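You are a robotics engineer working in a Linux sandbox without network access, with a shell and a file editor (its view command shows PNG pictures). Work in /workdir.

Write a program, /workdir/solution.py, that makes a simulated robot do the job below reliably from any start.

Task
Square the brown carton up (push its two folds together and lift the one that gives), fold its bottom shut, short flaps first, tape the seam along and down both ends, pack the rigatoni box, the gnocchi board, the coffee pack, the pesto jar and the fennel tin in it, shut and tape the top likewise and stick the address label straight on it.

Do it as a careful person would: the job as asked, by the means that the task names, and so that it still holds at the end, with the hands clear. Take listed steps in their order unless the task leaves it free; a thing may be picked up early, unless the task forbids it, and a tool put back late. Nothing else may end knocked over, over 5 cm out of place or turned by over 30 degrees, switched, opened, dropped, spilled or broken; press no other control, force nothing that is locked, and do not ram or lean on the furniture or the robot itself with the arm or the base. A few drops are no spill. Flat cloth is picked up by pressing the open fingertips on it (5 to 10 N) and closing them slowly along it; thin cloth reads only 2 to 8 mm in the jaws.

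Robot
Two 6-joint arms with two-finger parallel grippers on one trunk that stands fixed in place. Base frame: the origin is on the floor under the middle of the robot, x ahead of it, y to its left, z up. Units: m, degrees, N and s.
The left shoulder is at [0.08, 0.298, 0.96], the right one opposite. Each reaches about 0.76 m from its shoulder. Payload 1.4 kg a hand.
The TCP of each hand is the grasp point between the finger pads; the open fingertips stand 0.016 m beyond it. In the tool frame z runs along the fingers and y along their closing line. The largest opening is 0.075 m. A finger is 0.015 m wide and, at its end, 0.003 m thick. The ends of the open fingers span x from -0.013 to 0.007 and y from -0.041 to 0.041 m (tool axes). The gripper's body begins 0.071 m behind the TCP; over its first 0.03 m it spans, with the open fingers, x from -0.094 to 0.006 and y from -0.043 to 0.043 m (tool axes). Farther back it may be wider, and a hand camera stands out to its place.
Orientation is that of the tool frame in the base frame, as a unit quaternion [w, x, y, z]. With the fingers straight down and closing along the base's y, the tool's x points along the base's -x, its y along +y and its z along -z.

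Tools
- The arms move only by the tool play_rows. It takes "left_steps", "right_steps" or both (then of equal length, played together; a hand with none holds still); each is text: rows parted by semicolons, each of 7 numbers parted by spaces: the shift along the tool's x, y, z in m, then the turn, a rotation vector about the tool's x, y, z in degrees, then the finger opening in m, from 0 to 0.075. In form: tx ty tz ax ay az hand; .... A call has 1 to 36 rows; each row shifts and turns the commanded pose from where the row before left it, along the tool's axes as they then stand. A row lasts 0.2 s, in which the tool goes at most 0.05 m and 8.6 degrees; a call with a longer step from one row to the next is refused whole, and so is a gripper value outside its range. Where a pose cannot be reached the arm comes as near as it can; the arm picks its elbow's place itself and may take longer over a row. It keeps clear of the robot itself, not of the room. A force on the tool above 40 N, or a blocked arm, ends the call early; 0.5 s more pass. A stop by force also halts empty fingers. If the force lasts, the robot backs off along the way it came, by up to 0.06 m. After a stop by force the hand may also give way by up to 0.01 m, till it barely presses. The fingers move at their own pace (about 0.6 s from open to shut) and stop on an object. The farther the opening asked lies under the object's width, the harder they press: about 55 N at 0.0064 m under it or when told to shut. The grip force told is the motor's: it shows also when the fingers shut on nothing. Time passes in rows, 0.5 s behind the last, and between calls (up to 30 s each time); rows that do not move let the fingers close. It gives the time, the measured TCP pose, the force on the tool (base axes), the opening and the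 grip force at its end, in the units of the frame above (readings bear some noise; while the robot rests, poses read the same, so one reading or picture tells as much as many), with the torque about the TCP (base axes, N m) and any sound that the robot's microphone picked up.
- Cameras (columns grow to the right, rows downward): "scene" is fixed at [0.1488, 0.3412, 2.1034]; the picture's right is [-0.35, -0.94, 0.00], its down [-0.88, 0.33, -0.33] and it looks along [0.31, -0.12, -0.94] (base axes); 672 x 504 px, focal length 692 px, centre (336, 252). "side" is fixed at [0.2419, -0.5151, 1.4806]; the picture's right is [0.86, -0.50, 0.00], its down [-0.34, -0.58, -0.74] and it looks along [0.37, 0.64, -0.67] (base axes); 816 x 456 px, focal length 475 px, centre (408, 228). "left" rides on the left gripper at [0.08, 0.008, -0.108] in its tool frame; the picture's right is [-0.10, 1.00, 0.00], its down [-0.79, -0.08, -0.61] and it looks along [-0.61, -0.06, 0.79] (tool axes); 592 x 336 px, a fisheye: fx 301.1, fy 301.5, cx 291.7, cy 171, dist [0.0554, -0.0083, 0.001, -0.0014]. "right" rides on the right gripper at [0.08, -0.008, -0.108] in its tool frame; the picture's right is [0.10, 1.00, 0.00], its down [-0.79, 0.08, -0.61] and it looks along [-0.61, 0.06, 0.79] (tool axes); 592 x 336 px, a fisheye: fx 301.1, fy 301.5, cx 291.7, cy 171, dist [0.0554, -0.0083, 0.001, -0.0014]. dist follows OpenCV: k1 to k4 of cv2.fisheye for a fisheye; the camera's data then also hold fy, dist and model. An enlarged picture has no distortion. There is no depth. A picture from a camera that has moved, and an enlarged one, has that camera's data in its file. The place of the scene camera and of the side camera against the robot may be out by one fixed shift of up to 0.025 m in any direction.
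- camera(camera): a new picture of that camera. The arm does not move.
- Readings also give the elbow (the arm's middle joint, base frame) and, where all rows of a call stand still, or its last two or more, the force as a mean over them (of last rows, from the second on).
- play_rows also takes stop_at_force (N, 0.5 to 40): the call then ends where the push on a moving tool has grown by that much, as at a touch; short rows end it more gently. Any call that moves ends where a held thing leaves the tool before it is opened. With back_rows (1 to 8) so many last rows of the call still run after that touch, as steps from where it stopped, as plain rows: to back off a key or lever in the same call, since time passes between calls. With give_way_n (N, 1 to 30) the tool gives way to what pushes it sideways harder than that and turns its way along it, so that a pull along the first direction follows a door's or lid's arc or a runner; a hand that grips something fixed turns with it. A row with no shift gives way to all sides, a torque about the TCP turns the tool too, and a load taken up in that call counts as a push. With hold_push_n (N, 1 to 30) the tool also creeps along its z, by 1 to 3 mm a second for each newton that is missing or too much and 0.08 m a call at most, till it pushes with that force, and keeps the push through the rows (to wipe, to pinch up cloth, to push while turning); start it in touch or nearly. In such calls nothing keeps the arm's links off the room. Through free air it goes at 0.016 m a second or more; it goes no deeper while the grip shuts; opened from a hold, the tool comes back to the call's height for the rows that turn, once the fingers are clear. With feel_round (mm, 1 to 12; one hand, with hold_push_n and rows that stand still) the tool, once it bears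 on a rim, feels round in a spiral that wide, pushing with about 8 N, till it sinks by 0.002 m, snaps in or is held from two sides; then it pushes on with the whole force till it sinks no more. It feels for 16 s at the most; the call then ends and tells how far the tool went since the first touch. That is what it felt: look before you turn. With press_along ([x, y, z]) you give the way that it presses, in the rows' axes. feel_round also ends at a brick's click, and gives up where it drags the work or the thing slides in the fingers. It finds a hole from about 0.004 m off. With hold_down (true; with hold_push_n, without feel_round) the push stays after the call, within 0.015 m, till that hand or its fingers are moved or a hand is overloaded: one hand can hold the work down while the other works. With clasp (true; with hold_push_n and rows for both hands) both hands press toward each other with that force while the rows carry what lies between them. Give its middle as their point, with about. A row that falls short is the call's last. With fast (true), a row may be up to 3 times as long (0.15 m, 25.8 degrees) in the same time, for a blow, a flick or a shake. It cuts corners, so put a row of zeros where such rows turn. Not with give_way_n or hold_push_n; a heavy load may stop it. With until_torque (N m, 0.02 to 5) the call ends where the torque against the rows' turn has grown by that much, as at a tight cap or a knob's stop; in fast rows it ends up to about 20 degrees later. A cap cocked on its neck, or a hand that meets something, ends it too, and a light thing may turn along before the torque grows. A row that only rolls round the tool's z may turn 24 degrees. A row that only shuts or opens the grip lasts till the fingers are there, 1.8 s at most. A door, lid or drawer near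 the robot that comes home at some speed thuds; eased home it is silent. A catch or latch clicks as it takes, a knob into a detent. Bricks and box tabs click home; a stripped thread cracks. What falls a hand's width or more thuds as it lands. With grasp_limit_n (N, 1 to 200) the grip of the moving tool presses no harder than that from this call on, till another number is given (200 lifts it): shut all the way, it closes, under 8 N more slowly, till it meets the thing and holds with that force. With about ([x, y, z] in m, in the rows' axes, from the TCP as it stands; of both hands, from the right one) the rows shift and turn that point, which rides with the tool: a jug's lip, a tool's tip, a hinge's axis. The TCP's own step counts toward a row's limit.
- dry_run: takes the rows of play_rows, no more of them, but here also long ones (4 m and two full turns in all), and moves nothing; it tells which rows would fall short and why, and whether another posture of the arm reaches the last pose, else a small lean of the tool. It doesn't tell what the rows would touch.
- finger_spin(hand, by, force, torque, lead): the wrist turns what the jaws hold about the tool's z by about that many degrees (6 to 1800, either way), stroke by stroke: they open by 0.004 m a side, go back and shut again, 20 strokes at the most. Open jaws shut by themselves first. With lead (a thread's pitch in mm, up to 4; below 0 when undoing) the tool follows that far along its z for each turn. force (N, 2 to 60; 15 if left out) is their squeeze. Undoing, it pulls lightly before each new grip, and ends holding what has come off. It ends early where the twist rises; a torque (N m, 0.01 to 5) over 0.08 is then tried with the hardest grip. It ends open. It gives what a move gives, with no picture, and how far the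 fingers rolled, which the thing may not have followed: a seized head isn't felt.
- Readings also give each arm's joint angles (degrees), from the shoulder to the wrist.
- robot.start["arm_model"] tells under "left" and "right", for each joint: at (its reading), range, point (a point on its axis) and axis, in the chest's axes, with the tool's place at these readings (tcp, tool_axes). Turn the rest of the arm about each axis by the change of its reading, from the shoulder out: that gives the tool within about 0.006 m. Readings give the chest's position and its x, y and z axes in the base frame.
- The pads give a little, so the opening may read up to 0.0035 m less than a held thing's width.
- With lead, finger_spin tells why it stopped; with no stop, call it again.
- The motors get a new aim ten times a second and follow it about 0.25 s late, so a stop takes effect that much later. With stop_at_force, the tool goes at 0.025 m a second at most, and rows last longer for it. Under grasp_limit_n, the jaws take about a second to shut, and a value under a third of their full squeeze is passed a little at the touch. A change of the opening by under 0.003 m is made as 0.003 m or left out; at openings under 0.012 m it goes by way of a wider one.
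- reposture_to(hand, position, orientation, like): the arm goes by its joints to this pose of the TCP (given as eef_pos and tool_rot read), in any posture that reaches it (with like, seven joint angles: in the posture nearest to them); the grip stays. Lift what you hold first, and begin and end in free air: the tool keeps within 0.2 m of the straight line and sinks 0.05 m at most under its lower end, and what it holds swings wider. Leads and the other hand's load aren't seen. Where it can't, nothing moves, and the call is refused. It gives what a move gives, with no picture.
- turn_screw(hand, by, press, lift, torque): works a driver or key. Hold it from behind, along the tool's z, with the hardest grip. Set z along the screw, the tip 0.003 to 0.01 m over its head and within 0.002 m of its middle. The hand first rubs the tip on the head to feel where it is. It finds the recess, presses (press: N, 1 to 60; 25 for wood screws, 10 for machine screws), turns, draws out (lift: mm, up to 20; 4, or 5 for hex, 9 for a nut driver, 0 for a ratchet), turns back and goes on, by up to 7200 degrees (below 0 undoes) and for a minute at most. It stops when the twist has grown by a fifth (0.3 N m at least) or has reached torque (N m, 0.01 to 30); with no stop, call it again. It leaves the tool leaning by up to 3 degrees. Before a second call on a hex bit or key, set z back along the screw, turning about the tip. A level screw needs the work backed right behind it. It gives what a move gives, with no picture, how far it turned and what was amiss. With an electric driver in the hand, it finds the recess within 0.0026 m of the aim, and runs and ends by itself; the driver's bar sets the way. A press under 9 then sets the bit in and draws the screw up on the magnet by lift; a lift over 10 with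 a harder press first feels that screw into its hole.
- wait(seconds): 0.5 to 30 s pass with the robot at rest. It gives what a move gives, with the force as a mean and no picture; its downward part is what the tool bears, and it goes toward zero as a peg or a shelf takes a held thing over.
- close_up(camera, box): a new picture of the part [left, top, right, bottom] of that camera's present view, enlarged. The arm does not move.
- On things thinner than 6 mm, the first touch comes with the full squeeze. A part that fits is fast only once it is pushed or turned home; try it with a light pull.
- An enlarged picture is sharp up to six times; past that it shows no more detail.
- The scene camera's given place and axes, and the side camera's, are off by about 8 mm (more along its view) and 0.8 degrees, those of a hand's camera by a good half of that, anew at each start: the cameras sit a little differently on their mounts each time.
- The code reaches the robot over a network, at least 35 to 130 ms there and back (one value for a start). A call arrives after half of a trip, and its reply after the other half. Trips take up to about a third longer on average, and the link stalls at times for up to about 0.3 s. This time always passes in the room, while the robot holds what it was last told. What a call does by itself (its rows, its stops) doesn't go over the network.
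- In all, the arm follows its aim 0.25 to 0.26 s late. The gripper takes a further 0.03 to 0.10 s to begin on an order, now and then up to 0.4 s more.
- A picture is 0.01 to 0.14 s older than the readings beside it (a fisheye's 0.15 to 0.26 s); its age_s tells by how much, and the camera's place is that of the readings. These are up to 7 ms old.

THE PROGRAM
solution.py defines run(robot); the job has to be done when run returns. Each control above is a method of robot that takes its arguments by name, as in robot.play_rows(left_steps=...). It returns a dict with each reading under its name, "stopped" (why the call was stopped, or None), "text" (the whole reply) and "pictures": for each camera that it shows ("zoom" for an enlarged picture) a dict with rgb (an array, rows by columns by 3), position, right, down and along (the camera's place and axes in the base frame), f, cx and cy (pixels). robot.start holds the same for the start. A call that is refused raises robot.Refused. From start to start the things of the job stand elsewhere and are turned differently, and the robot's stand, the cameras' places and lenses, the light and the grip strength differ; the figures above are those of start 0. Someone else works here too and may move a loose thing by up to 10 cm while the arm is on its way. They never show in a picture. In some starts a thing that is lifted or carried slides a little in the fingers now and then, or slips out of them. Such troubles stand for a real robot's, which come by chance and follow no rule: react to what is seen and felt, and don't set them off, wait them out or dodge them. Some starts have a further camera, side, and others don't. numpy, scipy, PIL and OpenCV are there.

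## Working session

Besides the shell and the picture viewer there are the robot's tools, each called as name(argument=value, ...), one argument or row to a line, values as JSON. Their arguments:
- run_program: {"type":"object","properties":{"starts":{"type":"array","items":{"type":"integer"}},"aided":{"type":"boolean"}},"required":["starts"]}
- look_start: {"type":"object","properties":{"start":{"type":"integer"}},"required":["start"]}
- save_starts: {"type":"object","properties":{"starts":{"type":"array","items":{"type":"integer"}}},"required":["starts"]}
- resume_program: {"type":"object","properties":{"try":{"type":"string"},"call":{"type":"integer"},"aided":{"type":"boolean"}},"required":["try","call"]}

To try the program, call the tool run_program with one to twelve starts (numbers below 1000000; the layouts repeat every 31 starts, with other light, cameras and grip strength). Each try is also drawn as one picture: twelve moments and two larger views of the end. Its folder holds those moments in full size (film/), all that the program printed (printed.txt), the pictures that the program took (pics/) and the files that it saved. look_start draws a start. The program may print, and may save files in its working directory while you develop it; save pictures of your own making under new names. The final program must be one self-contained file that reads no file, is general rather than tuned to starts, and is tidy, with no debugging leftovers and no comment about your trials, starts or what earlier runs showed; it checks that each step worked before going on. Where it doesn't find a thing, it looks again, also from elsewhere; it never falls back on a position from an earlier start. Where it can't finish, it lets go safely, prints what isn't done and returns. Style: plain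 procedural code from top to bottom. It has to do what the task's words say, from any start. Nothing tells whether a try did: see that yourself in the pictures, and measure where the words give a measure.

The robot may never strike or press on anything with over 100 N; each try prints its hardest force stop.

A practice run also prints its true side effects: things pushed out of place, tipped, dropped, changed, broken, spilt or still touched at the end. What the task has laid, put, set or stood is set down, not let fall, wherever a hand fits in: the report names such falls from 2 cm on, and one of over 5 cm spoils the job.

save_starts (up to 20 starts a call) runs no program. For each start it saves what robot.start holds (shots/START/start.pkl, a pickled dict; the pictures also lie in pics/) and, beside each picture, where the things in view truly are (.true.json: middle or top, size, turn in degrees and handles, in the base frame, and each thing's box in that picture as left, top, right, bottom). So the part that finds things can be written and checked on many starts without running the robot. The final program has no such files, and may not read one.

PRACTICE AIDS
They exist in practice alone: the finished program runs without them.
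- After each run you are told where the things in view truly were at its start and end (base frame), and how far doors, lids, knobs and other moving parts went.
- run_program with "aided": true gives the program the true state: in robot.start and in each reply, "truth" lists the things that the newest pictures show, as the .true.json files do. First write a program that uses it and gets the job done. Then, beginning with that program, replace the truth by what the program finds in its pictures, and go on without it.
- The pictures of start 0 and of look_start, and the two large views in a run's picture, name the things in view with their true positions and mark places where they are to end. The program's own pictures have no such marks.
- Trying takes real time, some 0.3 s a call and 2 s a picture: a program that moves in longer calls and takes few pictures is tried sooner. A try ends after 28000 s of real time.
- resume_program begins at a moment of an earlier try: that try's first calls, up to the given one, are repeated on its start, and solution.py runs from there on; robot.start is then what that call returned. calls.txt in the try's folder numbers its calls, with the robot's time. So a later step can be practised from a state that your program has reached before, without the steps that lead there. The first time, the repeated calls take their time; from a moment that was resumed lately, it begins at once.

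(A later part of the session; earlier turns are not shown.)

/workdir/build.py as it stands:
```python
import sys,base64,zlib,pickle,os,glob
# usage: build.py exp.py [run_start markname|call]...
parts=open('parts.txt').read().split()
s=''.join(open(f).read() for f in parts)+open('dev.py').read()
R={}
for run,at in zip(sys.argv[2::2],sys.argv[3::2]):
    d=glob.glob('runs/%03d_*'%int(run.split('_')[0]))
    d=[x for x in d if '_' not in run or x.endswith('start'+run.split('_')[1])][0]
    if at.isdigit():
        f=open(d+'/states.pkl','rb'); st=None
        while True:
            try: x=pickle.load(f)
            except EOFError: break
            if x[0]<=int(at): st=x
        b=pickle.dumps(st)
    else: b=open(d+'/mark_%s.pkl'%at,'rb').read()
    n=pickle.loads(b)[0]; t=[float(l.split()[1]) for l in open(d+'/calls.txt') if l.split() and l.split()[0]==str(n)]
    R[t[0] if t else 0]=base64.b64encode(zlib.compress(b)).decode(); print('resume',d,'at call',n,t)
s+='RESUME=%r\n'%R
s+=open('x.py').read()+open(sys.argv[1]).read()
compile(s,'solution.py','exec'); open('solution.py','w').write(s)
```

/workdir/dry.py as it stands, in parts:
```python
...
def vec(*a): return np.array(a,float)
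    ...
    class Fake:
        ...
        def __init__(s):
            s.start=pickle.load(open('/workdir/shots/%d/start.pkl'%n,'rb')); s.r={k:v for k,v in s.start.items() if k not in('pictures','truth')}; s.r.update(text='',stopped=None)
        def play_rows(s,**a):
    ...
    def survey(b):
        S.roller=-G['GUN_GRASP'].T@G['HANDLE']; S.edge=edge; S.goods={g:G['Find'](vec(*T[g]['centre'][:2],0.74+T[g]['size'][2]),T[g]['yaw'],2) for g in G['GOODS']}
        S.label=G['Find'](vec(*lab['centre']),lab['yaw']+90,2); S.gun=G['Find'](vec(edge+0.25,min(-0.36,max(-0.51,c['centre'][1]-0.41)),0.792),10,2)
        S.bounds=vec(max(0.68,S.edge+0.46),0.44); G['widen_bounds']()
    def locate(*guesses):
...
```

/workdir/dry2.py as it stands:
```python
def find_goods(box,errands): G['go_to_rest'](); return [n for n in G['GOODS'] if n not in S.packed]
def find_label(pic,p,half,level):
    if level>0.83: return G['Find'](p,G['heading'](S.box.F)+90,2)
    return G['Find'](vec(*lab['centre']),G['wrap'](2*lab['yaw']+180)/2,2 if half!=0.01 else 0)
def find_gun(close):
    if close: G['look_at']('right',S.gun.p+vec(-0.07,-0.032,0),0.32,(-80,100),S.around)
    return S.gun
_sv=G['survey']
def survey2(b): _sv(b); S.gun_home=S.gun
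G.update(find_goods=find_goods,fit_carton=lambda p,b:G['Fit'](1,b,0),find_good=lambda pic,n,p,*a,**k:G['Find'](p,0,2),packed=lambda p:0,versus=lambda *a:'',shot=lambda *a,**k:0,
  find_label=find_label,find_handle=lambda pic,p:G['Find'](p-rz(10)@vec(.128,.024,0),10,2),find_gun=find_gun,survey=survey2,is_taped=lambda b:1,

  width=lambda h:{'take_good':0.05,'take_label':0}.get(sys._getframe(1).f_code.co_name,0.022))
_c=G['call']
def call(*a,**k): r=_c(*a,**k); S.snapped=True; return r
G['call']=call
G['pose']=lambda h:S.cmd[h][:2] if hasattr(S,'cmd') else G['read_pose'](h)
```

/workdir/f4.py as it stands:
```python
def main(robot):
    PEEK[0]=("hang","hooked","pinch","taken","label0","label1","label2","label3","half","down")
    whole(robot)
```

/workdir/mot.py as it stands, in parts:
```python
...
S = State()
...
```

```bash
cd /workdir; export OMP_NUM_THREADS=1 OPENBLAS_NUM_THREADS=1
python3 - <<'E'
s=open('dry.py').read()
s=s.replace("s.r.update(text='',stopped=None)","s.r.update(text='heard: rip, snap',stopped=None)")
s=s.replace("S.bounds=vec(max(0.68,S.edge+0.46),0.44)","S.bounds=vec(max(0.55,S.edge+0.38),0.44)")
open('dry.py','w').write(s)
E
(timeout 250 python3 dry.py f4.py 0 1 3 4 5 6 7 8 9 10 11 12 > /tmp/d1.txt 2>&1); cut -c1-420 /tmp/d1.txt
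```

```text
0 41,-3/0 41,-2/0 41,-4/0 42,-4/0 42,-12/50 45,-8/0 44,-7/0 43,-17/0 42,-6/0 45,-11/50 41,-4/-15 | r:tried 23/0 r:roll_up 16/0 l:cut_tape 16/0 l:tried 16/0 70 42 [-0.1  0.   0. ] 0 low 0 end [ 0.  0. -0.] end [ 0. -0.  0.] 
1 43,-13/1 43,-12/1 43,-20/1 41,-11/0 42,-12/50 45,-11/0 45,-10/0 43,-17/0 42,-6/0 45,-12/50 44,-4/-15 | r:lean_far 30/0 r:fold_lon 21/0 r:tried 23/0 r:roll_up 17/0 l:cut_tape 16/0 l:tried 16/0 99 77 [-0.08  0.08 -1.  ] -0.1 low 0 end [ 0.  0. -0.] end [ 0. -0.  0.] 
3 46,-10/-10 46,-9/-10 46,-10/-10 42,-4/0 42,-12/50 45,-8/0 44,-7/0 43,-17/0 42,-6/0 45,-11/50 41,4/-25 | r:tried 23/0 r:roll_up 17/0 l:cut_tape 16/0 l:tried 16/0 r:take_lab 18/0 r:stick_la 14/0 29 26 [-0.02  0.   -0.  ] 0 low 0 end [ 0.  0. -0.] end [ 0. -0.  0.] 
4 36,0/0 36,1/0 36,-4/0 44,-7/0 42,-4/0 42,-12/50 44,-8/0 44,-7/0 43,-15/0 42,-6/0 45,-11/50 44,-2/-15 | r:tried 23/0 l:cut_tape 16/0 l:tried 16/0 36 29 [-0.02  0.02  4.  ] 0 cof 18 18 cof 15 15 cof 14 14 low 0 end [ 0.  0. -0.] end [ 0. -0.  0.] 
5 42,-12/9 43,-13/9 42,-4/0 42,-12/50 45,-8/0 44,-7/0 43,-17/0 42,-6/0 45,-12/50 46,-4/-15 | r:tried 23/0 l:cut_tape 16/0 l:tried 16/0  low 0 end [ 0.  0. -0.] end [ 0. -0.  0.] 
6 44,-20/-12 44,-19/-12 44,-21/-12 41,-9/0 42,-12/50 45,-9/0 45,-8/0 43,-17/0 42,-6/0 45,-12/50 45,-4/-15 | r:lean_far 22/0 r:tried 23/0 r:roll_up 17/0 l:cut_tape 16/0 l:tried 16/0 61 29 [ 0.   -0.02 12.  ] 0 low 0 end [ 0.  0. -0.] end [ 0. -0.  0.] 
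7 41,-14/0 41,-13/0 41,-14/0 42,-4/0 42,-12/50 45,-8/0 44,-7/0 43,-17/0 42,-6/0 45,-12/50 46,-4/-15 | r:tried 23/0 l:cut_tape 16/0 l:tried 16/0 45 35 [ 0.    0.06 11.  ] 0 cof 59 59 low 0 end [ 0.  0. -0.] end [ 0. -0.  0.] 
8 39,-14/0 39,-13/0 39,-18/0 42,-7/0 42,-12/50 45,-9/0 44,-7/0 43,-17/0 42,-6/0 45,-12/50 46,-4/-15 | r:tried 23/0 l:cut_tape 16/0 l:tried 16/0 47 33 [-0.02  0.04  0.  ] 0 pes 8 8 low 0 end [ 0.  0. -0.] end [ 0. -0.  0.] 
9 39,-9/0 39,-8/0 39,-4/0 42,-4/0 42,-12/50 45,-8/0 44,-7/0 43,-17/0 42,-6/0 45,-12/50 46,-4/-15 | r:tried 23/0 l:cut_tape 16/0 l:tried 16/0 47 33 [-0.02  0.04  0.  ] 0 low 0 end [ 0.  0. -0.] end [ 0. -0.  0.] 
10 45,-1/0 45,-0/0 45,-6/0 42,-4/0 42,-12/50 45,-8/0 44,-7/0 43,-16/0 42,-6/0 45,-11/50 39,1/-25 | r:tried 23/0 l:cut_tape 16/0 l:tried 16/0 73 40 [-0.04  0.02  0.  ] 0 low 0 end [ 0.  0. -0.] end [ 0. -0.  0.] 
11 44,1/0 44,2/0 44,-4/0 42,-4/0 42,-12/50 45,-8/0 44,-7/0 43,-16/0 42,-6/0 45,-11/50 39,1/-25 | r:tried 23/0 l:cut_tape 16/0 l:tried 16/0 47 31 [-0.02  0.04  0.  ] 0 gno 20 20 low 0 end [ 0.  0. -0.] end [ 0. -0.  0.] 
12 43,-14/6 43,-14/6 43,-10/6 42,-4/0 42,-12/50 45,-8/0 44,-7/0 43,-17/0 42,-6/0 45,-12/50 46,0/-15 | r:tried 23/0 r:roll_up 15/0 l:cut_tape 16/0 l:tried 16/0 47 30 [0.   0.04 0.  ] 0 pes 6 6 low 0 end [ 0.  0. -0.] end [ 0. -0.  0.] 
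```

```bash
cd /workdir; sed -n '1,/^def fetch_gun/p' job.py
```

```text
OTHER = {"left": "right", "right": "left"}
INNER_FINGER = TIP + 0.039 * Y


def need(result, what):
    if not result:
        raise Unfinished(what)
    return result


def doubt(place, name):
    """Breaks a move off for a new look, unless such a look has just shown the thing at this same place."""
    if np.linalg.norm(place - S.doubted) > 0.005:
        S.doubted = place
        raise Stopped("the %s is not where it was seen" % name)


def both(pairs):
    return {h: [pair[h] for pair in pairs] for h in SIDE}


def put_back(hand):
    """Sets what the hand holds down where it was taken."""
    source, here = S.sources[hand], Way(*pose(hand), 0)
    if np.linalg.norm((source.p - here.p)[:2]) > 0.03:
        high = max(here.p[2] + 0.08, 1.0 if hand == "right" else 0.85)
        play({hand: [raised(here, high - here.p[2])]}, step=0.015)
        play({hand: swing_path(hand, raised(source, high - source.p[2]))}, step=0.02, swing=5)
    play({hand: [raised(source, 0.02)]}, step=0.02)
    play({hand: [source]}, step=0.008, rest=1)


def back_off():
    """Puts back what the hands hold, opens them and draws them back and up."""
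    call("wait", seconds=1)
    for hand in SIDE:
        with suppress(Stopped):
            if hand in S.sources and width(hand) > 0.015:
                put_back(hand)
        unload(hand)
        way = Way(*pose(hand), max(S.cmd[hand].grip, min(0.075, width(hand) + 0.015)))
        with suppress(Stopped):
            if np.linalg.norm(way.p - arm_points(hand, REST)[4]) > 0.1:
                play({hand: [S.cmd[hand]._replace(grip=way.grip)]}, rest=2)
                paths = [[drawn_back(way, 0.6 * by), raised(drawn_back(way, by), max(0.02, 0.96 - way.p[2]))] for by in (0.07, 0.03, 0)]
                for path in sorted(paths, key=lambda path: strain([{hand: way} for way in path]) // 8):
                    with suppress(Stopped):
                        play({hand: path}, step=0.015)
                        break


def unload(hand):
    S.point[hand], S.load[hand] = TIP, (0.0, ZERO)
    S.sources.pop(hand, None)


def tried(action, *args):
    """Runs an action; if a move of it is stopped, the hands back off."""
    try:
        action(*args)
        return True
    except Stopped as why:
        print("Stopped:", why)
        back_off()
        return False


def study_postures(hand, box, count=10):
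    """Varied postures of one arm from which its camera sees most of the flat carton's outline."""
    random, s, middle = np.random.default_rng(4), SIDE[hand], middle_of(box)
    corners = middle + footprint((0.28, 0.41), heading(box.F))
    rim = np.array([np.linspace(a, b, 10) for a, b in zip(corners, np.roll(corners, 1, 0))])
    lens, (p0, R0), postures = S.robot.start["pictures"][hand], S.first[hand], []
    for _ in range(20000):
        p = middle + vec(random.uniform(-0.15, 0.1), s * random.uniform(-0.05, 0.28), random.uniform(0.15, 0.3))
        R = (rz(bearing(p - vec(0.06, 0.3 * s, 0))) @ ry(-random.uniform(-15, 45)) @ rx(random.uniform(-45, 45))
             @ DOWN @ rz(random.uniform(-100, 100)))
        q, spare = solve_arm(hand, p, R)
        eye = p + R @ CAMERA
        if spare < 6 or not 0.26 < p[0] < 0.56 or eye[2] < 0.93 or eye[0] < 0.2 or max(p[1], eye[1]) > 0.34:
            continue
        u, v = (project(shifted(lens, eye, R @ R0.T), rim) - (lens["cx"], 0)).T
        seen = (np.abs(u) < 285) & (v > 5) & ((v < 140) | (v < 280) & ((np.abs(u) > v - 60) | (np.abs(u) < 60)))
        if (seen.sum(0) >= 3).sum() >= 3 and seen.sum() >= 22:
            postures.append(q)
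        if len(postures) == count:
            break
    order = [REST]
    while postures:
        order.append(postures.pop(np.argmin([np.abs(q - order[-1]).max() for q in postures])))
    return order[1:]


def study_carton():
    """Finds the flat carton and learns from many views of it how far the arms and cameras are from their readings."""
    play({h: joint_path(h, REST) for h in SIDE}, step=0.04, rest=1)
    for _ in range(3):
        S.overview = snap("scene")
        box = find_flat_carton(S.overview)
        if not box:
            continue
        pics, high = [snap("scene", middle_of(box))], vec(0, -10, -15, 0, 0, 0)
        for hand in SIDE:
            postures = need(study_postures(hand, box), "the flat carton is out of the hands' sight")
            play({hand: joint_path(hand, (REST + postures[0]) / 2 + high)}, step=0.045, swing=8)
            for q in postures:
                play({hand: joint_path(hand, q)}, step=0.045, swing=8, rest=2)
                pics.append(snap(hand))
            play({hand: joint_path(hand, (REST + q) / 2 + high, REST)}, step=0.045, swing=8)
        box, support = calibrate(pics, box)
        S.cmd = {h: Way(*true_pose(h, *S.sent[h], S.errors[h]), 0.075) for h in SIDE}
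        again = fit_carton([snap("scene", middle_of(box))], box)
        if min(support.values()) > 0.45 and again.support > 0.4 and np.linalg.norm(again.box.c - box.c) < 0.004:
            return box
    raise Unfinished("the flat carton was not found")


def hub_of(handle):
    return handle._replace(p=handle.p + rz(handle.yaw) @ vec(0.128, 0.024, 0))


def find_gun(close):
    """Finds the tape gun's hub and yaw; with close, or where the scene camera doesn't show it, by the right hand's camera."""
    near = S.gun or Find(vec(S.edge + 0.25, -0.45, TABLE + 0.05), 10, 0)
    pic = snap("scene")
    for shift in ((0, 0), (0, 0), (-0.03, -0.08), (-0.03, 0.08), (0.08, 0), (-0.08, 0), None):
        hub = find_hub(pic, near.p, 0.2)
        handle = find_handle(pic, hub.p)
        log('gun %.2f %.2f' % (hub.score, handle.score))
        if hub.score > 0.8:
            near = Find(hub.p, handle.yaw if handle.score > 1.1 else near.yaw, 0)
        if hub.score > 0.9 and handle.score > 1.1 and not close:
            return hub_of(handle)
        if shift:
            target = near.p + rz(near.yaw) @ vec(-0.07, -0.012, 0) + vec(shift[0], shift[1] - 0.02, 0)
            pic, close = look_at("right", target, 0.32, (-80, 100), S.around), False
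    raise Unfinished("the tape gun was not found")


def on_table(P):
    """Where goods may lie: within the left arm's reach."""
    return np.hypot(P[..., 0] - 0.06, P[..., 1] - 0.3) < 0.77


def widen_bounds():
    """Where goods lie there is table, so the wall beside them and the leaflet behind them are farther off."""
    for name, at in S.goods.items():
        far = (at.p + footprint(S.shapes[name].size, at.yaw)).max(0)[:2] + 0.035
        S.bounds = np.maximum(S.bounds, far * (at.p[1] < 0.25, 1))


def survey(box):
    """Notes where the table ends and where the other things lie."""
    pic = snap("scene")
    S.edge = min(near_table_edge(pic), middle_of(box)[0] - 0.09)
    flat = [block(middle_of(box), heading(box.F), 0.28, 0.41, 1.0)]
    for name, shape in GOODS.items():
        found = find_good(pic, shape, (0.48, 0.15), (0.29, 0.4), allowed=lambda P: on_table(P) & (gaps(P, flat) > 0.015))
        if found.score > 1.0:
            S.goods[name] = found
    found = find_label(pic, (0.65, -0.3), (0.22, 0.22), LABEL_LEVEL)
    S.label = found if found.score > 1.2 else None
    S.bounds[0] = max(S.edge + 0.38, middle_of(box)[0] + 0.15)
    widen_bounds()
    S.gun = S.gun_home = find_gun(False)
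    S.roller = -GUN_GRASP.T @ HANDLE


def at_left_fold(base, angle, newtons, off=0.0, up=0.0):
    """The shut left fingers on the table against the lower fold. The base is the middle of the wall that lies there."""
    down = min(newtons, ramp(angle, [10, 30, 45], [8, 2, 0]))
    return tip(on(base, 0, 0.127 + off, up + ramp(angle, [35, 60], [0.001, 0.006])),
               base.F @ rx(-ramp(angle, [65, 95], [17, 32])) @ DOWN, 0, base.F @ vec(0, -newtons, -down))


def toward_left_fold(base, angle):
    return base.F @ unit(vec(0, 0.24 + 0.17 * cos(angle), -0.17 * sin(angle)))


def at_right_fold(base, gap, angle, newtons, lift=0.005, off=0.0, down=0.0):
    """One right fingertip in the crease of the fold that rises. While that lies flat, the other one reaches the table."""
    R = base.F @ ry(-min(12, angle / 5)) @ rx(25) @ DOWN
    fold = on(base, 0, -0.121 - 0.173 * cos(angle) - off, (gap + 0.006) * sin(25) + 0.173 * (sin(angle) - sin(2)) + lift)
    return tip(fold - (gap / 2 + 0.003) * R @ Y, R, gap, newtons * toward_left_fold(base, angle) - down * Z)


def round_right_fold(base, angle, newtons=0.0, down=0.0, off=0.0, back=0.0):
    """The open right fingers with the risen fold between their tips. Past square, the left one rests on top."""
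    R, depth = base.F @ ry(-10) @ rx(30) @ DOWN, ramp(angle, [85, 97], [0.022, 0.032])
    finger = on(base, 0, -0.125 - 0.17 * cos(angle) + depth * cos(max(angle, 60)) / sin(max(angle, 60)) - off, 0.008 + 0.17 * sin(angle) - depth)
    return tip(finger + R @ vec(0, 0.0325, -back), R, 0.065, newtons * toward_left_fold(base, angle) - down * Z)


def base_of(box):
    F = rz(heading(box.F))
    return Box(middle_of(box) * vec(1, 1, 0) + TABLE * Z + 0.085 * cos(box.angle) * F @ Y, F)


def lying_on(base, angles):
    return [lying(on(base, 0, -0.085 * cos(angle), 0), heading(base.F), angle) for angle in angles]


def at_folds(box, along, off=0.0, up=0.0, newtons=0.0):
    """Both hands with shut fingers on the table, against the folds of the flat carton."""
    F, middle = rz(heading(box.F)), vec(*middle_of(box)[:2], TABLE + 0.004 + up)
    return {h: tip(middle + F @ vec(along, s * (0.209 + off), 0), F @ ry(-25) @ DOWN, 0, newtons * F @ vec(0, -s, -0.5))
            for h, s in SIDE.items()}


def slide_flat(box, shift, along):
    goal = moved(box, shift)
    travel(at_folds(box, along, 0.01, 0.12))
    play(both([at_folds(box, along, 0.01, 0.005)]), step=0.02)
    play(both([at_folds(box, along, 0.008), at_folds(box, along, 0, 0, 4)]), step=0.006, rest=1)
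    play(both([at_folds(moved(box, t * shift), along, 0, 0, 4) for t in np.linspace(0.2, 1, 5)]), step=0.012, swing=4, rest=1)
    peek('slid')
    play(both([at_folds(goal, along, 0.005, up) for up in (0, 0.12)]), step=0.02)


def cramped(box):
    """What hinders the hands at the folds of the flat carton, and what room it lacks among the other things and on the table."""
    base, corners, blocks = base_of(box), middle_of(box) + footprint((0.28, 0.41), heading(box.F)), loose_blocks()
    hands = {"left": at_left_fold(base, 2, 0, 0.004), "right": at_right_fold(base, 0.0145, 2, 0, 0, 0.008)}
    lacks = [0.002 - gaps(np.linspace(corners, np.roll(corners, 1, 0), 12), blocks).min(), S.edge + 0.09 - middle_of(box)[0],
             0.19 - corners[:, 0].min(), *(-leeway(hand, way, blocks) for hand, way in hands.items())]
    return strain([hands], blocks) + 2500 * np.maximum(0, lacks).sum()


def make_room(box, bother):
    """Slides the flat carton to where both hands get at its folds better, if that is worth the bother."""
    def extra(shift):
        return cramped(moved(box, shift)) + strain([at_folds(at, along, 0.01) for at in (box, moved(box, shift))], loose_blocks())

    along = min((0, -0.05, 0.05, -0.1, 0.1), key=lambda along: strain([at_folds(box, along, 0.01)], loose_blocks()) // 2)
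    shifts = [vec(x, y, -part * heading(box.F)) for x in np.arange(-0.1, 0.05, 0.02) for y in np.arange(-0.08, 0.09, 0.02)
              for part in (0, 0.5, 1)]
    cost, shift = cheapest([(bother + 200 * np.linalg.norm(shift * vec(1, 1, 0.002)), shift) for shift in shifts], extra)
    log('room %.0f %.0f' % (cramped(box), cost), shift, along)
    if cramped(box) < cost:
        return box
    tried(slide_flat, box, shift, along)
    return locate(moved(box, shift), box).box


def feel_table(base):
    """Presses the left fingers down beside their fold till they bear on the table; gives the base as low as that takes."""
    for low in (0, 0.003, 0.006, 0.009):
        lowered = base._replace(c=on(base, 0, 0, -low))
        play({"left": [at_left_fold(lowered, 2, 0, 0.002)._replace(push=-8 * Z)]}, step=0.008)
        if contact("left")[2] > contact("left", S.cmd["left"])[2] - 0.0028:
            break
    log('low', low)
    return lowered


def break_creases(base, gap):
    """Pushes the two folds together and lifts the right one, till the walls have their first bend."""
    def move(lefts, rights, **options):
        play({"left": [at_left_fold(lowered, *at) for at in lefts], "right": [at_right_fold(base, gap, *at) for at in rights]}, **options)

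    travel({"left": at_left_fold(base, 2, 0, 0.004, 0.1), "right": at_right_fold(base, gap, 2, 0, 0.1, 0.008)})
    play({"left": [at_left_fold(base, 2, 0, 0.004, 0.004)], "right": [at_right_fold(base, gap, 2, 0, 0.004, 0.008)]}, step=0.02, rest=1)
    lowered = feel_table(base)
    play({"right": [at_right_fold(base, gap, 2, 0, 0, 0.006, 8)]}, step=0.008)
    move([(2, push) for push in (8, 14, 14, 20, 28)], [(2, 8, 0, 0, 8), (2, 14, 0, 0, 6), (2, 14, 0), (2, 20, 0.008), (4, 28, 0.008)], step=0.008, rest=1)
    arc = ((8, 28), (12, 24), (20, 19), (35, 15), (50, 11), (62, 9), (75, 8))
    move([(min(angle, 35), ramp(angle, [8, 20], [1, 0.8]) * push) for angle, push in arc], arc, step=0.012, rest=4)
    peek('eighty')
    if np.linalg.norm(contact("right") - contact("right", S.cmd["right"])) < 0.03:
        move([(35, 5), (35, 3), (35, 1), (30, 0, 0.008, 0.014)], [(60, 5), (45, 3), (30, 1), (20, 0, 0.005, 0.012)], step=0.02)
    else:
        move([(35, 10)] * 3 + [(30, 0, 0.008, 0.014)], [(35, 10), (15, 10), (2, 10), (2, 0, 0.005, 0.012)], step=0.02)
    play({h: [raised(S.cmd[h], 0.13)] for h in SIDE})


def roomy_base(base, start):
    """Where the carton should slide to while its walls are swung, so that both arms have room."""
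    def cost(slid):
        backing = at_left_fold(slid, 95, 0)
        return (strain([{"left": backing, "right": round_right_fold(slid, 138)}])
                + 500 * max(0, 0.04 - leeway("left", backing, loose_blocks())) + 40 * abs(slid.c[1] + 0.04))

    return min((base._replace(c=on(base, 0, -by, 0)) for by in np.arange(0, 0.01 + 0.15 * max(0, cos(start)), 0.01)), key=cost)


def swing_walls(base, start, end):
    """Swings the walls well past square, so that they spring back to about square, while the base slides to the end."""
    travel({"left": at_left_fold(base, start, 0, 0.03, 0.15), "right": raised(round_right_fold(base, start, 0, 0, 0.018, 0.05), 0.06, 0.065)})
    play({"left": [at_left_fold(base, start, 0, 0.012, 0.02), at_left_fold(base, start, 0, 0.004)],
          "right": [round_right_fold(base, start, 0, 0, 0.018, back) for back in (0.05, 0)]}, step=0.02)
    peek('cage')
    arc = [(base._replace(c=base.c + ramp(t, [0.3, 0.8], [0, 1]) * (end.c - base.c)), ramp(t, [0, 1], [start, 92]), ramp(t, [0, 0.7], [2, 8]))
           for t in np.linspace(0, 1, 11)]
    play({"left": [at_left_fold(*at) for at in arc], "right": [round_right_fold(*at) for at in arc]}, step=0.012, rest=1)
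    peek('ninety')
    base = end
    play({"left": [at_left_fold(base, 100, 4)], "right": [round_right_fold(base, 100, 6, 7)]}, step=0.008, rest=1)
< truncated lines 300-319 >
...           fit = locate(*lying_on(base, (20, 2, 35)))
        else:
            end = roomy_base(base, box.angle)
            tried(swing_walls, base, box.angle, end)
            fit = locate(*lying_on(end, (88, 65, 45)), box)
        box = lying(middle_of(fit.box), heading(fit.box.F), max(2.0, fit.shape[0]))
        if 72 < box.angle < 108:
            return lying(middle_of(box), heading(box.F))
    raise Unfinished("the walls do not stay square")


def clasping(middle, yaw, pitches, half, newtons=0.0):
    """Both hands, with shut fingers against the short walls. The pitch is one for both, or one for each."""
    F = rz(yaw)
    return {h: tip(middle + F @ vec(0, s * half, 0), F @ ry(-pitch) @ rx(-s * 30) @ DOWN, 0, -s * newtons * F @ Y)
            for (h, s), pitch in zip(SIDE.items(), np.broadcast_to(pitches, 2))}


def easy_pitches(places, half, liked=35):
    """The pitch for each hand that suits it best at all these places, which are a middle and a yaw each."""
    return [cheapest([(0.05 * abs(pitch - liked), pitch) for pitch in range(10, 61, 10)],
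                     lambda pitch: strain([{h: clasping(p, yaw, pitch, half)[h]} for p, yaw in places], loose_blocks()))[1] for h in SIDE]


def over_clasp(point, yaw):
    return clasping(point + 0.1 * Z, yaw, easy_pitches([(point + 0.1 * Z, yaw)], 0.17), 0.17)


def clasp(point, yaw, pitches, newtons):
    travel(over_clasp(point, yaw))
    play(both([clasping(point, yaw, pitches, 0.145)]))
    play(both([clasping(point, yaw, pitches, 0.124), clasping(point, yaw, pitches, 0.124, newtons)]), step=0.007, rest=2)


def unclasp(point, yaw, pitches):
    play(both([clasping(point, yaw, pitches, 0.124), clasping(point, yaw, pitches, 0.15)]), step=0.012)
    play(both([over_clasp(point, yaw)]))


def shift_carton(box, goal):
    """Takes the carton between both hands to another place and turns it. Once it is packed, it slides there."""
    a, b = (middle_of(at) + 0.015 * Z for at in (box, goal))
    yaws, (newtons, lift) = (heading(box.F), heading(goal.F)), (11, 0) if S.packed else (7, 0.015)
    pitches = easy_pitches(list(zip((a, b), yaws)), 0.14)
    clasp(a, yaws[0], pitches, newtons)
    play(both([clasping(a + t * (b - a) + lift * Z, ramp(t, [0, 1], yaws), pitches, 0.124, newtons) for t in np.linspace(0, 1, 8)]),
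         step=0.012, swing=5)
    play(both([clasping(b - 0.002 * Z, yaws[1], pitches, 0.124, newtons)]), step=0.006, rest=1)
    peek('shifted')
    unclasp(b, yaws[1], pitches)


def holding(box):
    place = middle_of(box) + 0.015 * Z, heading(box.F)
    return [clasping(*place, easy_pitches([place], 0.14), 0.14)]


def bring_carton(box, goal):
    """Shifts the carton till it is seen at the goal."""
    for _ in range(3):
        if np.linalg.norm(box.c - goal.c) < 0.02 and abs(heading(box.F) - heading(goal.F)) < 5:
            break
        box = locate(*[goal] if tried(shift_carton, box, goal) else [box, goal]).box
    return box


Hold = namedtuple("Hold", "across up pitches")
OPEN_HOLD = Hold(0, 0.03 - WALL / 2, (62, 55, 30, -5, -5))
RIM_HOLD, WALL_HOLD = Hold(0, -0.01, (45, 40, 20, 0, 17)), Hold(-0.055, -0.066, (45, 40, 20, 0, 17))


def tipping(box, hold):
    return [clasping(on(box, hold.across, 0, hold.up), heading(box.F), hold.pitches[0], 0.14)]


def tip_over(box, goal, hold):
    """Lifts the carton by its short walls at the hold, so that it swings a quarter forward, and sets it down."""
    a, b = (on(at, hold.across, 0, hold.up) for at in (box, goal))
    yaws, last = (heading(box.F), heading(goal.F)), hold.pitches[-1]
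    clasp(a, yaws[0], hold.pitches[0], 7)
    peek('clasp')
    high = max(a[2], b[2]) + 0.058
    path = zip((0, 0.6, 1, 1), (min(high, a[2] + 0.06), high, high - 0.012, high - 0.023), hold.pitches[1:])
    play(both([clasping(vec(*(a + t * (b - a))[:2], z), ramp(t, [0, 1], yaws), pitch, 0.124, 7) for t, z, pitch in path]),
         step=0.015, swing=5, rest=2)
    peek('hang')
    play(both([clasping(b, yaws[1], last, 0.124, 7)]), step=0.008, rest=2)
    unclasp(b, yaws[1], last)


def lying_spot(lower, hold):
    return free_spot(lying((0.44, -0.07), 0, lower=lower), lambda at: tipping(at, hold))


def tipping_spot():
    return free_spot(standing((0.45, -0.08), 0, SHUT), lambda at: tipping(at, WALL_HOLD) + holding(at))


def stand_up(box, goal, hold):
    """Stands the lying carton on its far end and gives what is seen of it then."""
    if strain(tipping(box, hold), loose_blocks()) > 4:
        box = bring_carton(box, lying_spot(box.lower, hold))
    tried(tip_over, box, goal, hold)
    sheared = [goal._replace(angle=angle) for angle in (68, 112) if box.lower == OPEN]
    return locate(goal, lying(on(goal, 0.03, 0, 0), heading(goal.F), lower=box.lower), box, *sheared)


def stand_on_flaps(box):
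    """Stands the squared carton on its top flaps, with its bottom up. If it has sheared, the hands square it again."""
    goal = free_spot(standing((0.42, -0.04), 0), folding, (0, -10, 10))
    for _ in range(3):
        _, box, (angle, *_) = stand_up(box, goal, OPEN_HOLD)
        box = box._replace(angle=90)
        if not is_lying(box):
            if abs(angle - 90) > 12:
                tried(shift_carton, box, goal)
                box = locate(goal, box).box
            return box
    raise Unfinished("the carton does not stand")


def turn_upright(box):
    """Turns the carton onto its taped bottom, a quarter turn at a time."""
    for _ in range(5):
        if is_lying(box):
            box = stand_up(box, packing_spot(), RIM_HOLD).box
        else:
            if strain(tipping(box, WALL_HOLD), loose_blocks()) > 4:
                box = bring_carton(box, tipping_spot())
            goal = lying_spot(SHUT, RIM_HOLD)
            tried(tip_over, box, Box(on(goal, 0, 0, -WALL), goal.F @ ry(180)), WALL_HOLD)
            box = locate(goal, standing(on(goal, 0, 0, -0.02), heading(goal.F), lower=SHUT), box).box
        if box.lower == SHUT and not is_lying(box):
            return bring_carton(box, packing_spot())
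    raise Unfinished("the carton does not get onto its bottom")


def on_short_flap(box, hand, angle, newtons=0.0, off=0.0):
    """The open fingers on the outside of a short flap, pushing square to it."""
    s, radius = SIDE[hand], ramp(angle, [30, 75], [0.06, 0.05])
    along, up = HALF_LONG - radius * sin(angle) + (0.007 + off) * cos(angle), radius * cos(angle) + 0.003 * sin(angle) - 0.0035
    return tip(on(box, 0, s * along, up), box.F @ tool(-90 * s, ramp(angle, [60, 120], [32, 20])), 0.06,
               newtons * box.F @ vec(0, -s * cos(angle), -sin(angle)))


def on_short_flaps(box, angle, newtons=0.0, off=0.0):
    return {h: on_short_flap(box, h, angle, newtons, off) for h in SIDE}


def astride(box, lean, gap, up, along=0.085, down=0.0):
    """Both hands astride the ends of the far long flap, with their inner fingertips over the short flaps."""
    L = box.F @ ry(-lean)
    return {h: tip(on(box, HALF_WIDE - 0.037 - 0.2 * max(up, 0), s * along, up) + (gap / 2 + 0.0015) * L @ X,
                   L @ tool(-90 * s, 60), gap, -down * Z) for h, s in SIDE.items()}


def on_long_flap(box, hand, angle, radius, along, off=0.0, push=ZERO):
    """The shut left fingers on the outside of the near flap, or the inner one of the open right fingers on the far flap.

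    When that flap is flat, the outer finger stands behind the far wall."""
    s = SIDE[hand]
    across = HALF_WIDE - radius * sin(angle) + (0.006 + off) * cos(angle)
    point = on(box, -s * across, along, radius * cos(angle) + (0.004 + off) * sin(angle))
    if hand == "left":
        return tip(point, box.F @ ry(-15) @ tool(-90, 45), 0, box.F @ push)
    R = box.F @ ry(-15) @ tool(90, 45, 42)
    return Way(point - R @ INNER_FINGER, R, 0.075, box.F @ push)


def inside_long_flaps(box, across, up, newtons=0.0):
    return {h: tip(on(box, -s * across, 0.02 * s, up), box.F @ ry(8 * s - 6) @ tool(-90 * s, 38), 0, -s * newtons * box.F @ X)
            for h, s in SIDE.items()}


def spread_long_flaps(box):
    """Bends the long flaps outward, so that the short ones can pass between them."""
    travel(inside_long_flaps(box, 0.055, 0.14))
    play(both([inside_long_flaps(box, 0.055, 0.066)]), step=0.02)
    play(both([inside_long_flaps(box, 0.078, 0.066), inside_long_flaps(box, 0.099, 0.064, 4)]), step=0.006, rest=5)
    peek('spread')
    play(both([inside_long_flaps(box, 0.06, up) for up in (0.066, 0.14)]), step=0.02)


def fold_short_flaps(box):
    """Bends both short flaps in at once, step by step as they give, and on past flat so that they lose their spring."""
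    travel(on_short_flaps(box, 0, 0, 0.05))
    play(both([on_short_flaps(box, 0, 0, 0.015), on_short_flaps(box, 5, 3)]), step=0.015)
    for steps in range(14):
        left, right = ((contact(h) - box.c) @ box.F for h in SIDE)
        angle = np.degrees(np.arctan2(HALF_LONG + 0.006 - (left[1] - right[1]) / 2, (left[2] + right[2]) / 2 + 0.001))
        push = np.mean([effort(h) @ unit(on_short_flap(box, h, angle, 1).push) for h in SIDE])
        if angle > 108 or steps > 3 and angle < 15:
            break
        play(both([on_short_flaps(box, min(angle + 14, 120), np.clip(push, 3, 14))]), step=0.008)
    if angle <= 108:
        raise Stopped("the short flaps do not go down")
    peek('bent')
    play(both([on_short_flaps(box, a, ramp(a, [60, 105], [0, 3])) for a in range(105, -1, -15)]), step=0.025)


def lean_far_flap(box):
    """Holds the short flaps down and bends the far flap over them, so that it keeps them down."""
    play(both([astride(box, 25, 0.075, 0.075, 0.18), astride(box, 15, 0.075, 0.05, 0.14)]))
    play(both([astride(box, 15, 0.075, 0.035, 0.105), astride(box, 15, 0.075, 0.018, 0.09, 3),
               astride(box, 15, 0.075, -0.006, down=9)]), step=0.01, rest=1)
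    peek('in')
    play(both([astride(box, lean, gap, ramp(lean, [15, 72], [-0.006, 0.002]), down=9)
               for lean, gap in ((30, 0.07), (45, 0.06), (60, 0.045), (66, 0.033), (70, 0.022), (72, 0.0125))]),
         step=0.006, swing=4, rest=2)
    peek('lean')
    call("wait", seconds=8)
    play(both([astride(box, 70, 0.025, 0.002, down=7), astride(box, 64, 0.045, 0.001, down=5),
               astride(box, 55, 0.075, 0.0, down=3), astride(box, 50, 0.075, 0.014)]), step=0.006, swing=4, rest=1)
    peek('open')
    play(both([astride(box, 50, 0.075, 0.018, 0.14), astride(box, 45, 0.075, 0.06, 0.2)]), step=0.02)
    peek('out')


def flap_way(box, hand, angle, newtons=0.0, off=0.0):
    push = newtons * vec(SIDE[hand] * cos(angle), 0, -sin(angle))
    along = ramp(angle, [30, 90], [-0.015, 0.015]) if hand == "left" else -0.005
    return on_long_flap(box, hand, angle, ramp(angle, [30, 80], [0.068, 0.052]), along, off, push)


def press_long_flap(box, hand, backing):
    """Bends a long flap flat, always pushing square to it, while the other hand holds the carton at its waypoint."""
    s, other = SIDE[hand], OTHER[hand]
    for _ in range(14):
        held = box._replace(c=on(box, ((contact(other) - contact(other, backing)) @ box.F)[0], 0, 0))
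        across, _, up = (contact(hand) - held.c) @ box.F
        angle = np.degrees(np.arctan2(HALF_WIDE + s * across + 0.004, up - 0.004))
        normal = box.F @ vec(s * cos(angle + 5), 0, -sin(angle + 5))
        push = np.clip(effort(hand) @ normal, 3, 14) * normal
        if angle > 83:
            break
        play({hand: [flap_way(held, hand, min(angle + 14, 90))._replace(push=push)],
              other: [backing._replace(push=backing.push - 0.8 * push * vec(1, 1, 0))]}, step=0.008)
    play({hand: [flap_way(box, hand, 90, 18)], other: [backing]}, step=0.01, rest=1)


def fold_long_flaps(box):
    """Presses the far flap flat while the left hand backs the carton, then the near flap."""
    S.point["right"] = INNER_FINGER
    play({"left": [on_long_flap(box, "left", 0, 0.06, 0.17, 0.03)] + [on_long_flap(box, "left", 0, 0.012, 0, off) for off in (0.025, 0.001)],
          "right": [on_long_flap(box, "right", 30, 0.08, -0.15, 0.035)] + [flap_way(box, "right", 30, 0, off) for off in (0.03, 0.005)]})
    press_long_flap(box, "right", S.cmd["left"])
    peek('far')
    backing = on_long_flap(box, "right", 90, 0.062, -0.005, 0, vec(0, 0, -18))
    play({"left": [on_long_flap(box, "left", 0, 0.012, 0, 0.015), flap_way(box, "left", 0, 0, 0.015), flap_way(box, "left", 0)],
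          "right": [S.cmd["right"], backing]})
    press_long_flap(box, "left", backing)
    peek('near')
    call("wait", seconds=8)
    play(both([{h: flap_way(box, h, *at) for h in SIDE} for at in ((88, 8), (72, 4), (55, 0), (45, 0, 0.015))]
              + [{h: on_long_flap(box, h, 45, 0.08, 0.17 * s, 0.04) for h, s in SIDE.items()}]), step=0.02)
    S.point["right"] = TIP
    peek('free')


def folding(box):
    return [astride(box, 15, 0.075, 0.035, 0.105), astride(box, 72, 0.0125, 0.002), {h: flap_way(box, h, 90) for h in SIDE},
            {"left": on_long_flap(box, "left", 0, 0.012, 0), "right": flap_way(box, "right", 30)}, on_short_flaps(box, 120)]


def fold_flaps(box):
    """Folds the upper flaps in, the short ones first. The long ones spring back part of the way."""
    spot, far = free_spot(standing((0.42, -0.04 - 0.02 * bool(S.packed)), 0, lower=box.lower), folding, (0, -10, 10)), 0
    for tries in range(4):
        box = bring_carton(box, spot._replace(upper=box.upper))
        if far <= 18 and (tries or S.packed):
            _, box, (_, *leans) = locate(box._replace(upper=(5, 5, 5, 5)))
            if tries or max(leans[:2]) > 2.5:
                tried(spread_long_flaps, box)
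                box = locate(box).box
        if far > 18 or tried(fold_short_flaps, box) and tried(lean_far_flap, box):
            tried(fold_long_flaps, box)
        _, box, (_, near, far, *_) = locate(*(box._replace(upper=upper) for upper in (SPRUNG, (5, 40, 88, 88), (5, 5, 25, 25))))
        if min(near, far) > 35:
            return box._replace(upper=SPRUNG)
    raise Unfinished("the flaps do not stay folded")


GUN_GRASP, GUN_PIVOT = tool(180, -20), HANDLE + vec(0.14, 0.015, 0.003)
END, TOP = HALF_LONG + ROLLER, ROLLER + 0.0016


def at_handle(gun, yaw, hand_yaw, up=0.0, grip=None, pivot=HUB, shift=ZERO):
    """The right hand at the handle of the gun, as it lies when turned to that yaw about the pivot."""
    pivot_place = vec(*gun.p[:2], TABLE + 0.029 + up) + rz(gun.yaw) @ (pivot - HUB)
    return Way(pivot_place + rz(yaw) @ (HANDLE - pivot + shift), rz(hand_yaw) @ GUN_GRASP, grip)


def yaw_in_reach(gun, pivot=HUB):
    """The nearest yaw of the gun at which the wrist can take its handle and the hand keeps clear of the robot's stand."""
    for yaw in gun.yaw + np.arange(60):
        clear = yaw > gun.yaw + 35 or leeway("right", at_handle(gun, gun.yaw, yaw - 3, 0.03, 0.07), [STAND]) > 0.023
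        if clear and solve_arm("right", *at_handle(gun, yaw, yaw, pivot=pivot)[:2])[0][5] - S.errors["right"][5] < 113:
            break
    return yaw


def fetch_gun():
```

```bash
cd /workdir; python3 build.py f4.py; wc solution.py
```

```text
  2285  14563 112329 solution.py
```

run_program(
  starts=[62,63,65,66,67,68,69,70,71,72,73,74],
  aided=true,
)

```text
start 62: the program ran to its end; ended at 1243 s after 643 calls; force stops 0; side effects: none; picture: runs/063_start62/film.png
truly, at the start (base frame, m): brown carton middle [0.51, 0.055, 0.742], turned -90.0 degrees; rigatoni box middle [0.392, 0.335, 0.761], turned -127.0 degrees; brown carton inside top [0.46, 0.055, 0.828], turned -90.0 degrees; gnocchi board middle [0.677, 0.38, 0.748], turned -179.0 degrees; coffee pack middle [0.508, 0.471, 0.76], turned 57.0 degrees; pesto jar middle [0.547, 0.235, 0.766], turned -143.0 degrees; fennel tin middle [0.698, 0.462, 0.76], turned 166.0 degrees; address label middle [0.735, -0.2, 0.815], turned -90.0 degrees; brown carton back bottom flap middle [0.411, -0.115, 0.752], turned to 0.0 degrees (shut 90.0, open 0.0); brown carton front bottom flap middle [0.411, 0.055, 0.742], turned to 0.0 degrees (shut 90.0, open 0.0); brown carton right bottom flap middle [0.415, -0.15, 0.745], turned to -0.0 degrees (shut 90.0, open 0.0); brown carton left bottom flap middle [0.415, 0.09, 0.749], turned to 0.0 degrees (shut 90.0, open 0.0); brown carton back wall middle [0.51, -0.115, 0.752], turned to 178.0 degrees (shut 90.0, open 0.0); brown carton left wall middle [0.51, 0.09, 0.749], turned to 2.0 degrees (shut 90.0, open 0.0); brown carton right wall middle [0.51, -0.15, 0.745], turned to 2.0 degrees (shut 90.0, open 0.0); brown carton left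 top flap middle [0.605, 0.09, 0.749], turned to 0.0 degrees (shut 90.0, open 0.0)
truly, at the end (base frame, m): brown carton middle [0.508, -0.016, 0.797], turned -105.0 degrees; brown carton inside top [0.424, 0.006, 0.748], turned -105.0 degrees; gnocchi board middle [0.397, -0.011, 0.794], turned 75.0 degrees; coffee pack middle [0.398, -0.012, 0.766], turned -104.0 degrees; pesto jar middle [0.487, 0.054, 0.774], turned -105.0 degrees; fennel tin middle [0.418, 0.073, 0.767], turned 179.0 degrees; address label middle [0.461, -0.002, 0.855], turned -14.0 degrees; brown carton right wall middle [0.392, -0.112, 0.797], turned to 89.7 degrees (shut 90.0, open 0.0); brown carton right top flap middle [0.403, -0.07, 0.849], turned to 90.0 degrees (shut 90.0, open 0.0); brown carton back wall middle [0.34, 0.028, 0.797], turned to 90.3 degrees (shut 90.0, open 0.0); brown carton back top flap middle [0.382, 0.017, 0.853], turned to 90.2 degrees (shut 90.0, open 0.0); brown carton left top flap middle [0.444, 0.082, 0.849], turned to 90.0 degrees (shut 90.0, open 0.0); brown carton left wall middle [0.455, 0.124, 0.797], turned to 89.7 degrees (shut 90.0, open 0.0); brown carton right bottom flap middle [0.403, -0.07, 0.745], turned to 89.7 degrees (shut 90.0, open 0.0); brown carton left bottom flap middle [0.444, 0.082, 0.745], turned to 89.7 degrees (shut 90.0, open 0.0); brown carton back bottom flap middle [0.382, 0.017, 0.742], turned to 90.0 degrees (shut 90.0, open 0.0)
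truly, parts that move: brown carton back bottom flap turns from 90 (shut) to 0 (open) degrees: 0 at the start, 0 to 90.3 on the way, 90 at the end; brown carton front bottom flap turns from 90 (shut) to 0 (open) degrees: 0 at the start, 0 to 90.3 on the way, 90 at the end; brown carton right bottom flap turns from 90 (shut) to 0 (open) degrees: -0 at the start, -0 to 117.5 on the way, 89.7 at the end; brown carton left bottom flap turns from 90 (shut) to 0 (open) degrees: 0 at the start, 0 to 117.7 on the way, 89.7 at the end; brown carton back wall turns from 90 (shut) to 0 (open) degrees: 178 at the start, 45 to 178 on the way, 90.3 at the end; brown carton left wall turns from 90 (shut) to 0 (open) degrees: 2 at the start, 2 to 135 on the way, 89.7 at the end; brown carton right wall turns from 90 (shut) to 0 (open) degrees: 2 at the start, 2 to 135 on the way, 89.7 at the end; brown carton left top flap turns from 90 (shut) to 0 (open) degrees: 0 at the start, 0 to 117.6 on the way, 90 at the end

start 63: the program ran to its end; ended at 1144 s after 598 calls; force stops 0; side effects: none; picture: runs/063_start63/film.png
truly, at the start (base frame, m): rigatoni box middle [0.505, 0.079, 0.761], turned 39.0 degrees; brown carton inside top [0.46, -0.125, 0.828], turned -88.0 degrees; gnocchi board middle [0.48, 0.347, 0.748], turned -112.0 degrees; coffee pack middle [0.428, 0.199, 0.76], turned -94.0 degrees; pesto jar middle [0.628, 0.146, 0.766], turned -86.0 degrees; fennel tin middle [0.58, 0.322, 0.76], turned -40.0 degrees; address label middle [0.716, -0.317, 0.815], turned -107.0 degrees; brown carton left bottom flap middle [0.413, -0.092, 0.749], turned to 0.0 degrees (shut 90.0, open 0.0); brown carton front bottom flap middle [0.411,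 -0.127, 0.742], turned to 0.0 degrees (shut 90.0, open 0.0); brown carton left wall middle [0.508, -0.088, 0.749], turned to 2.0 degrees (shut 90.0, open 0.0); brown carton back bottom flap middle [0.417, -0.297, 0.752], turned to 0.0 degrees (shut 90.0, open 0.0); brown carton right bottom flap middle [0.423, -0.332, 0.745], turned to -0.0 degrees (shut 90.0, open 0.0); brown carton back wall middle [0.516, -0.293, 0.752], turned to 178.0 degrees (shut 90.0, open 0.0); brown carton left top flap middle [0.603, -0.085, 0.749], turned to 0.0 degrees (shut 90.0, open 0.0); brown carton right wall middle [0.517, -0.328, 0.745], turned to 2.0 degrees (shut 90.0, open 0.0); brown carton front top flap middle [0.608, -0.119, 0.742], turned to 0.0 degrees (shut 90.0, open 0.0)
truly, at the end (base frame, m): brown carton middle [0.523, -0.058, 0.797], turned -105.0 degrees; rigatoni box middle [0.409, -0.057, 0.784], turned -103.0 degrees; brown carton inside top [0.439, -0.036, 0.748], turned -105.0 degrees; gnocchi board middle [0.41, -0.058, 0.755], turned 76.0 degrees; coffee pack middle [0.478, -0.071, 0.766], turned -109.0 degrees; pesto jar middle [0.434, 0.033, 0.774], turned -39.0 degrees; fennel tin middle [0.501, 0.024, 0.767], turned -12.0 degrees; address label middle [0.479, -0.04, 0.855], turned -14.0 degrees; brown carton right top flap middle [0.419, -0.113, 0.849], turned to 89.9 degrees (shut 90.0, open 0.0); brown carton right wall middle [0.408, -0.155, 0.797], turned to 89.5 degrees (shut 90.0, open 0.0); brown carton back top flap middle [0.397, -0.026, 0.853], turned to 90.2 degrees (shut 90.0, open 0.0); brown carton back wall middle [0.355, -0.015, 0.797], turned to 90.5 degrees (shut 90.0, open 0.0); brown carton right bottom flap middle [0.419, -0.113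, 0.745], turned to 89.7 degrees (shut 90.0, open 0.0); brown carton left top flap middle [0.459, 0.039, 0.849], turned to 89.9 degrees (shut 90.0, open 0.0); brown carton left wall middle [0.47, 0.081, 0.797], turned to 89.5 degrees (shut 90.0, open 0.0); brown carton front top flap middle [0.481, -0.047, 0.853], turned to 90.2 degrees (shut 90.0, open 0.0)
truly, parts that move: brown carton left bottom flap turns from 90 (shut) to 0 (open) degrees: 0 at the start, 0 to 116.3 on the way, 89.7 at the end; brown carton front bottom flap turns from 90 (shut) to 0 (open) degrees: 0 at the start, -1.3 to 90.3 on the way, 90 at the end; brown carton left wall turns from 90 (shut) to 0 (open) degrees: 2 at the start, 2 to 135 on the way, 89.5 at the end; brown carton back bottom flap turns from 90 (shut) to 0 (open) degrees: 0 at the start, -1.6 to 90.3 on the way, 90 at the end; brown carton right bottom flap turns from 90 (shut) to 0 (open) degrees: -0 at the start, -0.1 to 117.5 on the way, 89.7 at the end; brown carton back wall turns from 90 (shut) to 0 (open) degrees: 178 at the start, 45 to 178 on the way, 90.5 at the end; brown carton left top flap turns from 90 (shut) to 0 (open) degrees: 0 at the start, 0 to 116.1 on the way, 89.9 at the end; brown carton right wall turns from 90 (shut) to 0 (open) degrees: 2 at the start, 2 to 135 on the way, 89.5 at the end

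start 65: the program ran to its end; ended at 206 s after 95 calls; force stops 0; side effects: pp carton is still touched; picture: runs/063_start65/film.png
truly, at the start (base frame, m): rigatoni box middle [0.389, 0.36, 0.761], turned 102.0 degrees; brown carton inside top [0.446, -0.006, 0.828], turned -100.0 degrees; gnocchi board middle [0.657, 0.364, 0.748], turned 31.0 degrees; coffee pack middle [0.524, 0.454, 0.76], turned -57.0 degrees; pesto jar middle [0.6, 0.185, 0.766], turned -52.0 degrees; fennel tin middle [0.737, 0.151, 0.76], turned 175.0 degrees; address label middle [0.764, -0.175, 0.815], turned -126.0 degrees; brown carton back bottom flap middle [0.369, -0.165, 0.752], turned to 0.0 degrees (shut 90.0, open 0.0); brown carton front bottom flap middle [0.398, 0.002, 0.742], turned to 0.0 degrees (shut 90.0, open 0.0); brown carton left bottom flap middle [0.408, 0.036, 0.749], turned to 0.0 degrees (shut 90.0, open 0.0); brown carton right bottom flap middle [0.367, -0.201, 0.745], turned to -0.0 degrees (shut 90.0, open 0.0); brown carton back wall middle [0.467, -0.182, 0.752], turned to 178.0 degrees (shut 90.0, open 0.0); brown carton left wall middle [0.501, 0.02, 0.749], turned to 2.0 degrees (shut 90.0, open 0.0); brown carton right wall middle [0.461, -0.217, 0.745], turned to 2.0 degrees (shut 90.0, open 0.0); brown carton back top flap middle [0.564, -0.199, 0.752], turned to 0.0 degrees (shut 90.0, open 0.0); brown carton left top flap middle [0.595, 0.004, 0.749], turned to 0.0 degrees (shut 90.0, open 0.0)
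truly, at the end (base frame, m): brown carton middle [0.189, -0.055, 0.813], turned -90.0 degrees; rigatoni box middle [0.389, 0.36, 0.761], turned 102.0 degrees; brown carton inside top [0.236, -0.055, 0.902], turned -90.0 degrees; gnocchi board middle [0.657, 0.364, 0.748], turned 31.0 degrees; coffee pack middle [0.524, 0.454, 0.76], turned -57.0 degrees; pesto jar middle [0.6, 0.185, 0.766], turned -52.0 degrees; fennel tin middle [0.737, 0.151, 0.76], turned 175.0 degrees; address label middle [0.764, -0.175, 0.815], turned -126.0 degrees; brown carton right bottom flap middle [0.211, -0.186, 0.94], turned to 0.0 degrees (shut 90.0, open 0.0); brown carton right wall middle [0.262, -0.186, 0.86], turned to 84.1 degrees (shut 90.0, open 0.0); brown carton left bottom flap middle [0.211, 0.058, 0.94], turned to -0.0 degrees (shut 90.0, open 0.0); brown carton back bottom flap middle [0.282, -0.072, 0.99], turned to 0.0 degrees (shut 90.0, open 0.0); brown carton front bottom flap middle [0.136, -0.055, 0.897], turned to 0.4 degrees (shut 90.0, open 0.0); brown carton left wall middle [0.262, 0.058, 0.86], turned to 84.1 degrees (shut 90.0, open 0.0); brown carton right top flap middle [0.313, -0.185, 0.78], turned to 0.6 degrees (shut 90.0, open 0.0); brown carton back wall middle [0.335, -0.072, 0.906], turned to 95.9 degrees (shut 90.0, open 0.0)
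truly, parts that move: brown carton back bottom flap turns from 90 (shut) to 0 (open) degrees: 0 at the start, 0 to 0 on the way, 0 at the end; brown carton front bottom flap turns from 90 (shut) to 0 (open) degrees: 0 at the start, 0 to 0.4 on the way, 0.4 at the end; brown carton left bottom flap turns from 90 (shut) to 0 (open) degrees: 0 at the start, 0 to 0 on the way, -0 at the end; brown carton right bottom flap turns from 90 (shut) to 0 (open) degrees: -0 at the start, -0 to -0 on the way, 0 at the end; brown carton back wall turns from 90 (shut) to 0 (open) degrees: 178 at the start, 45 to 178 on the way, 95.9 at the end; brown carton left wall turns from 90 (shut) to 0 (open) degrees: 2 at the start, 2 to 135 on the way, 84.1 at the end; brown carton right wall turns from 90 (shut) to 0 (open) degrees: 2 at the start, 2 to 135 on the way, 84.1 at the end; brown carton back top flap turns from 90 (shut) to 0 (open) degrees: 0 at the start, 0 to 1.3 on the way, 1.3 at the end
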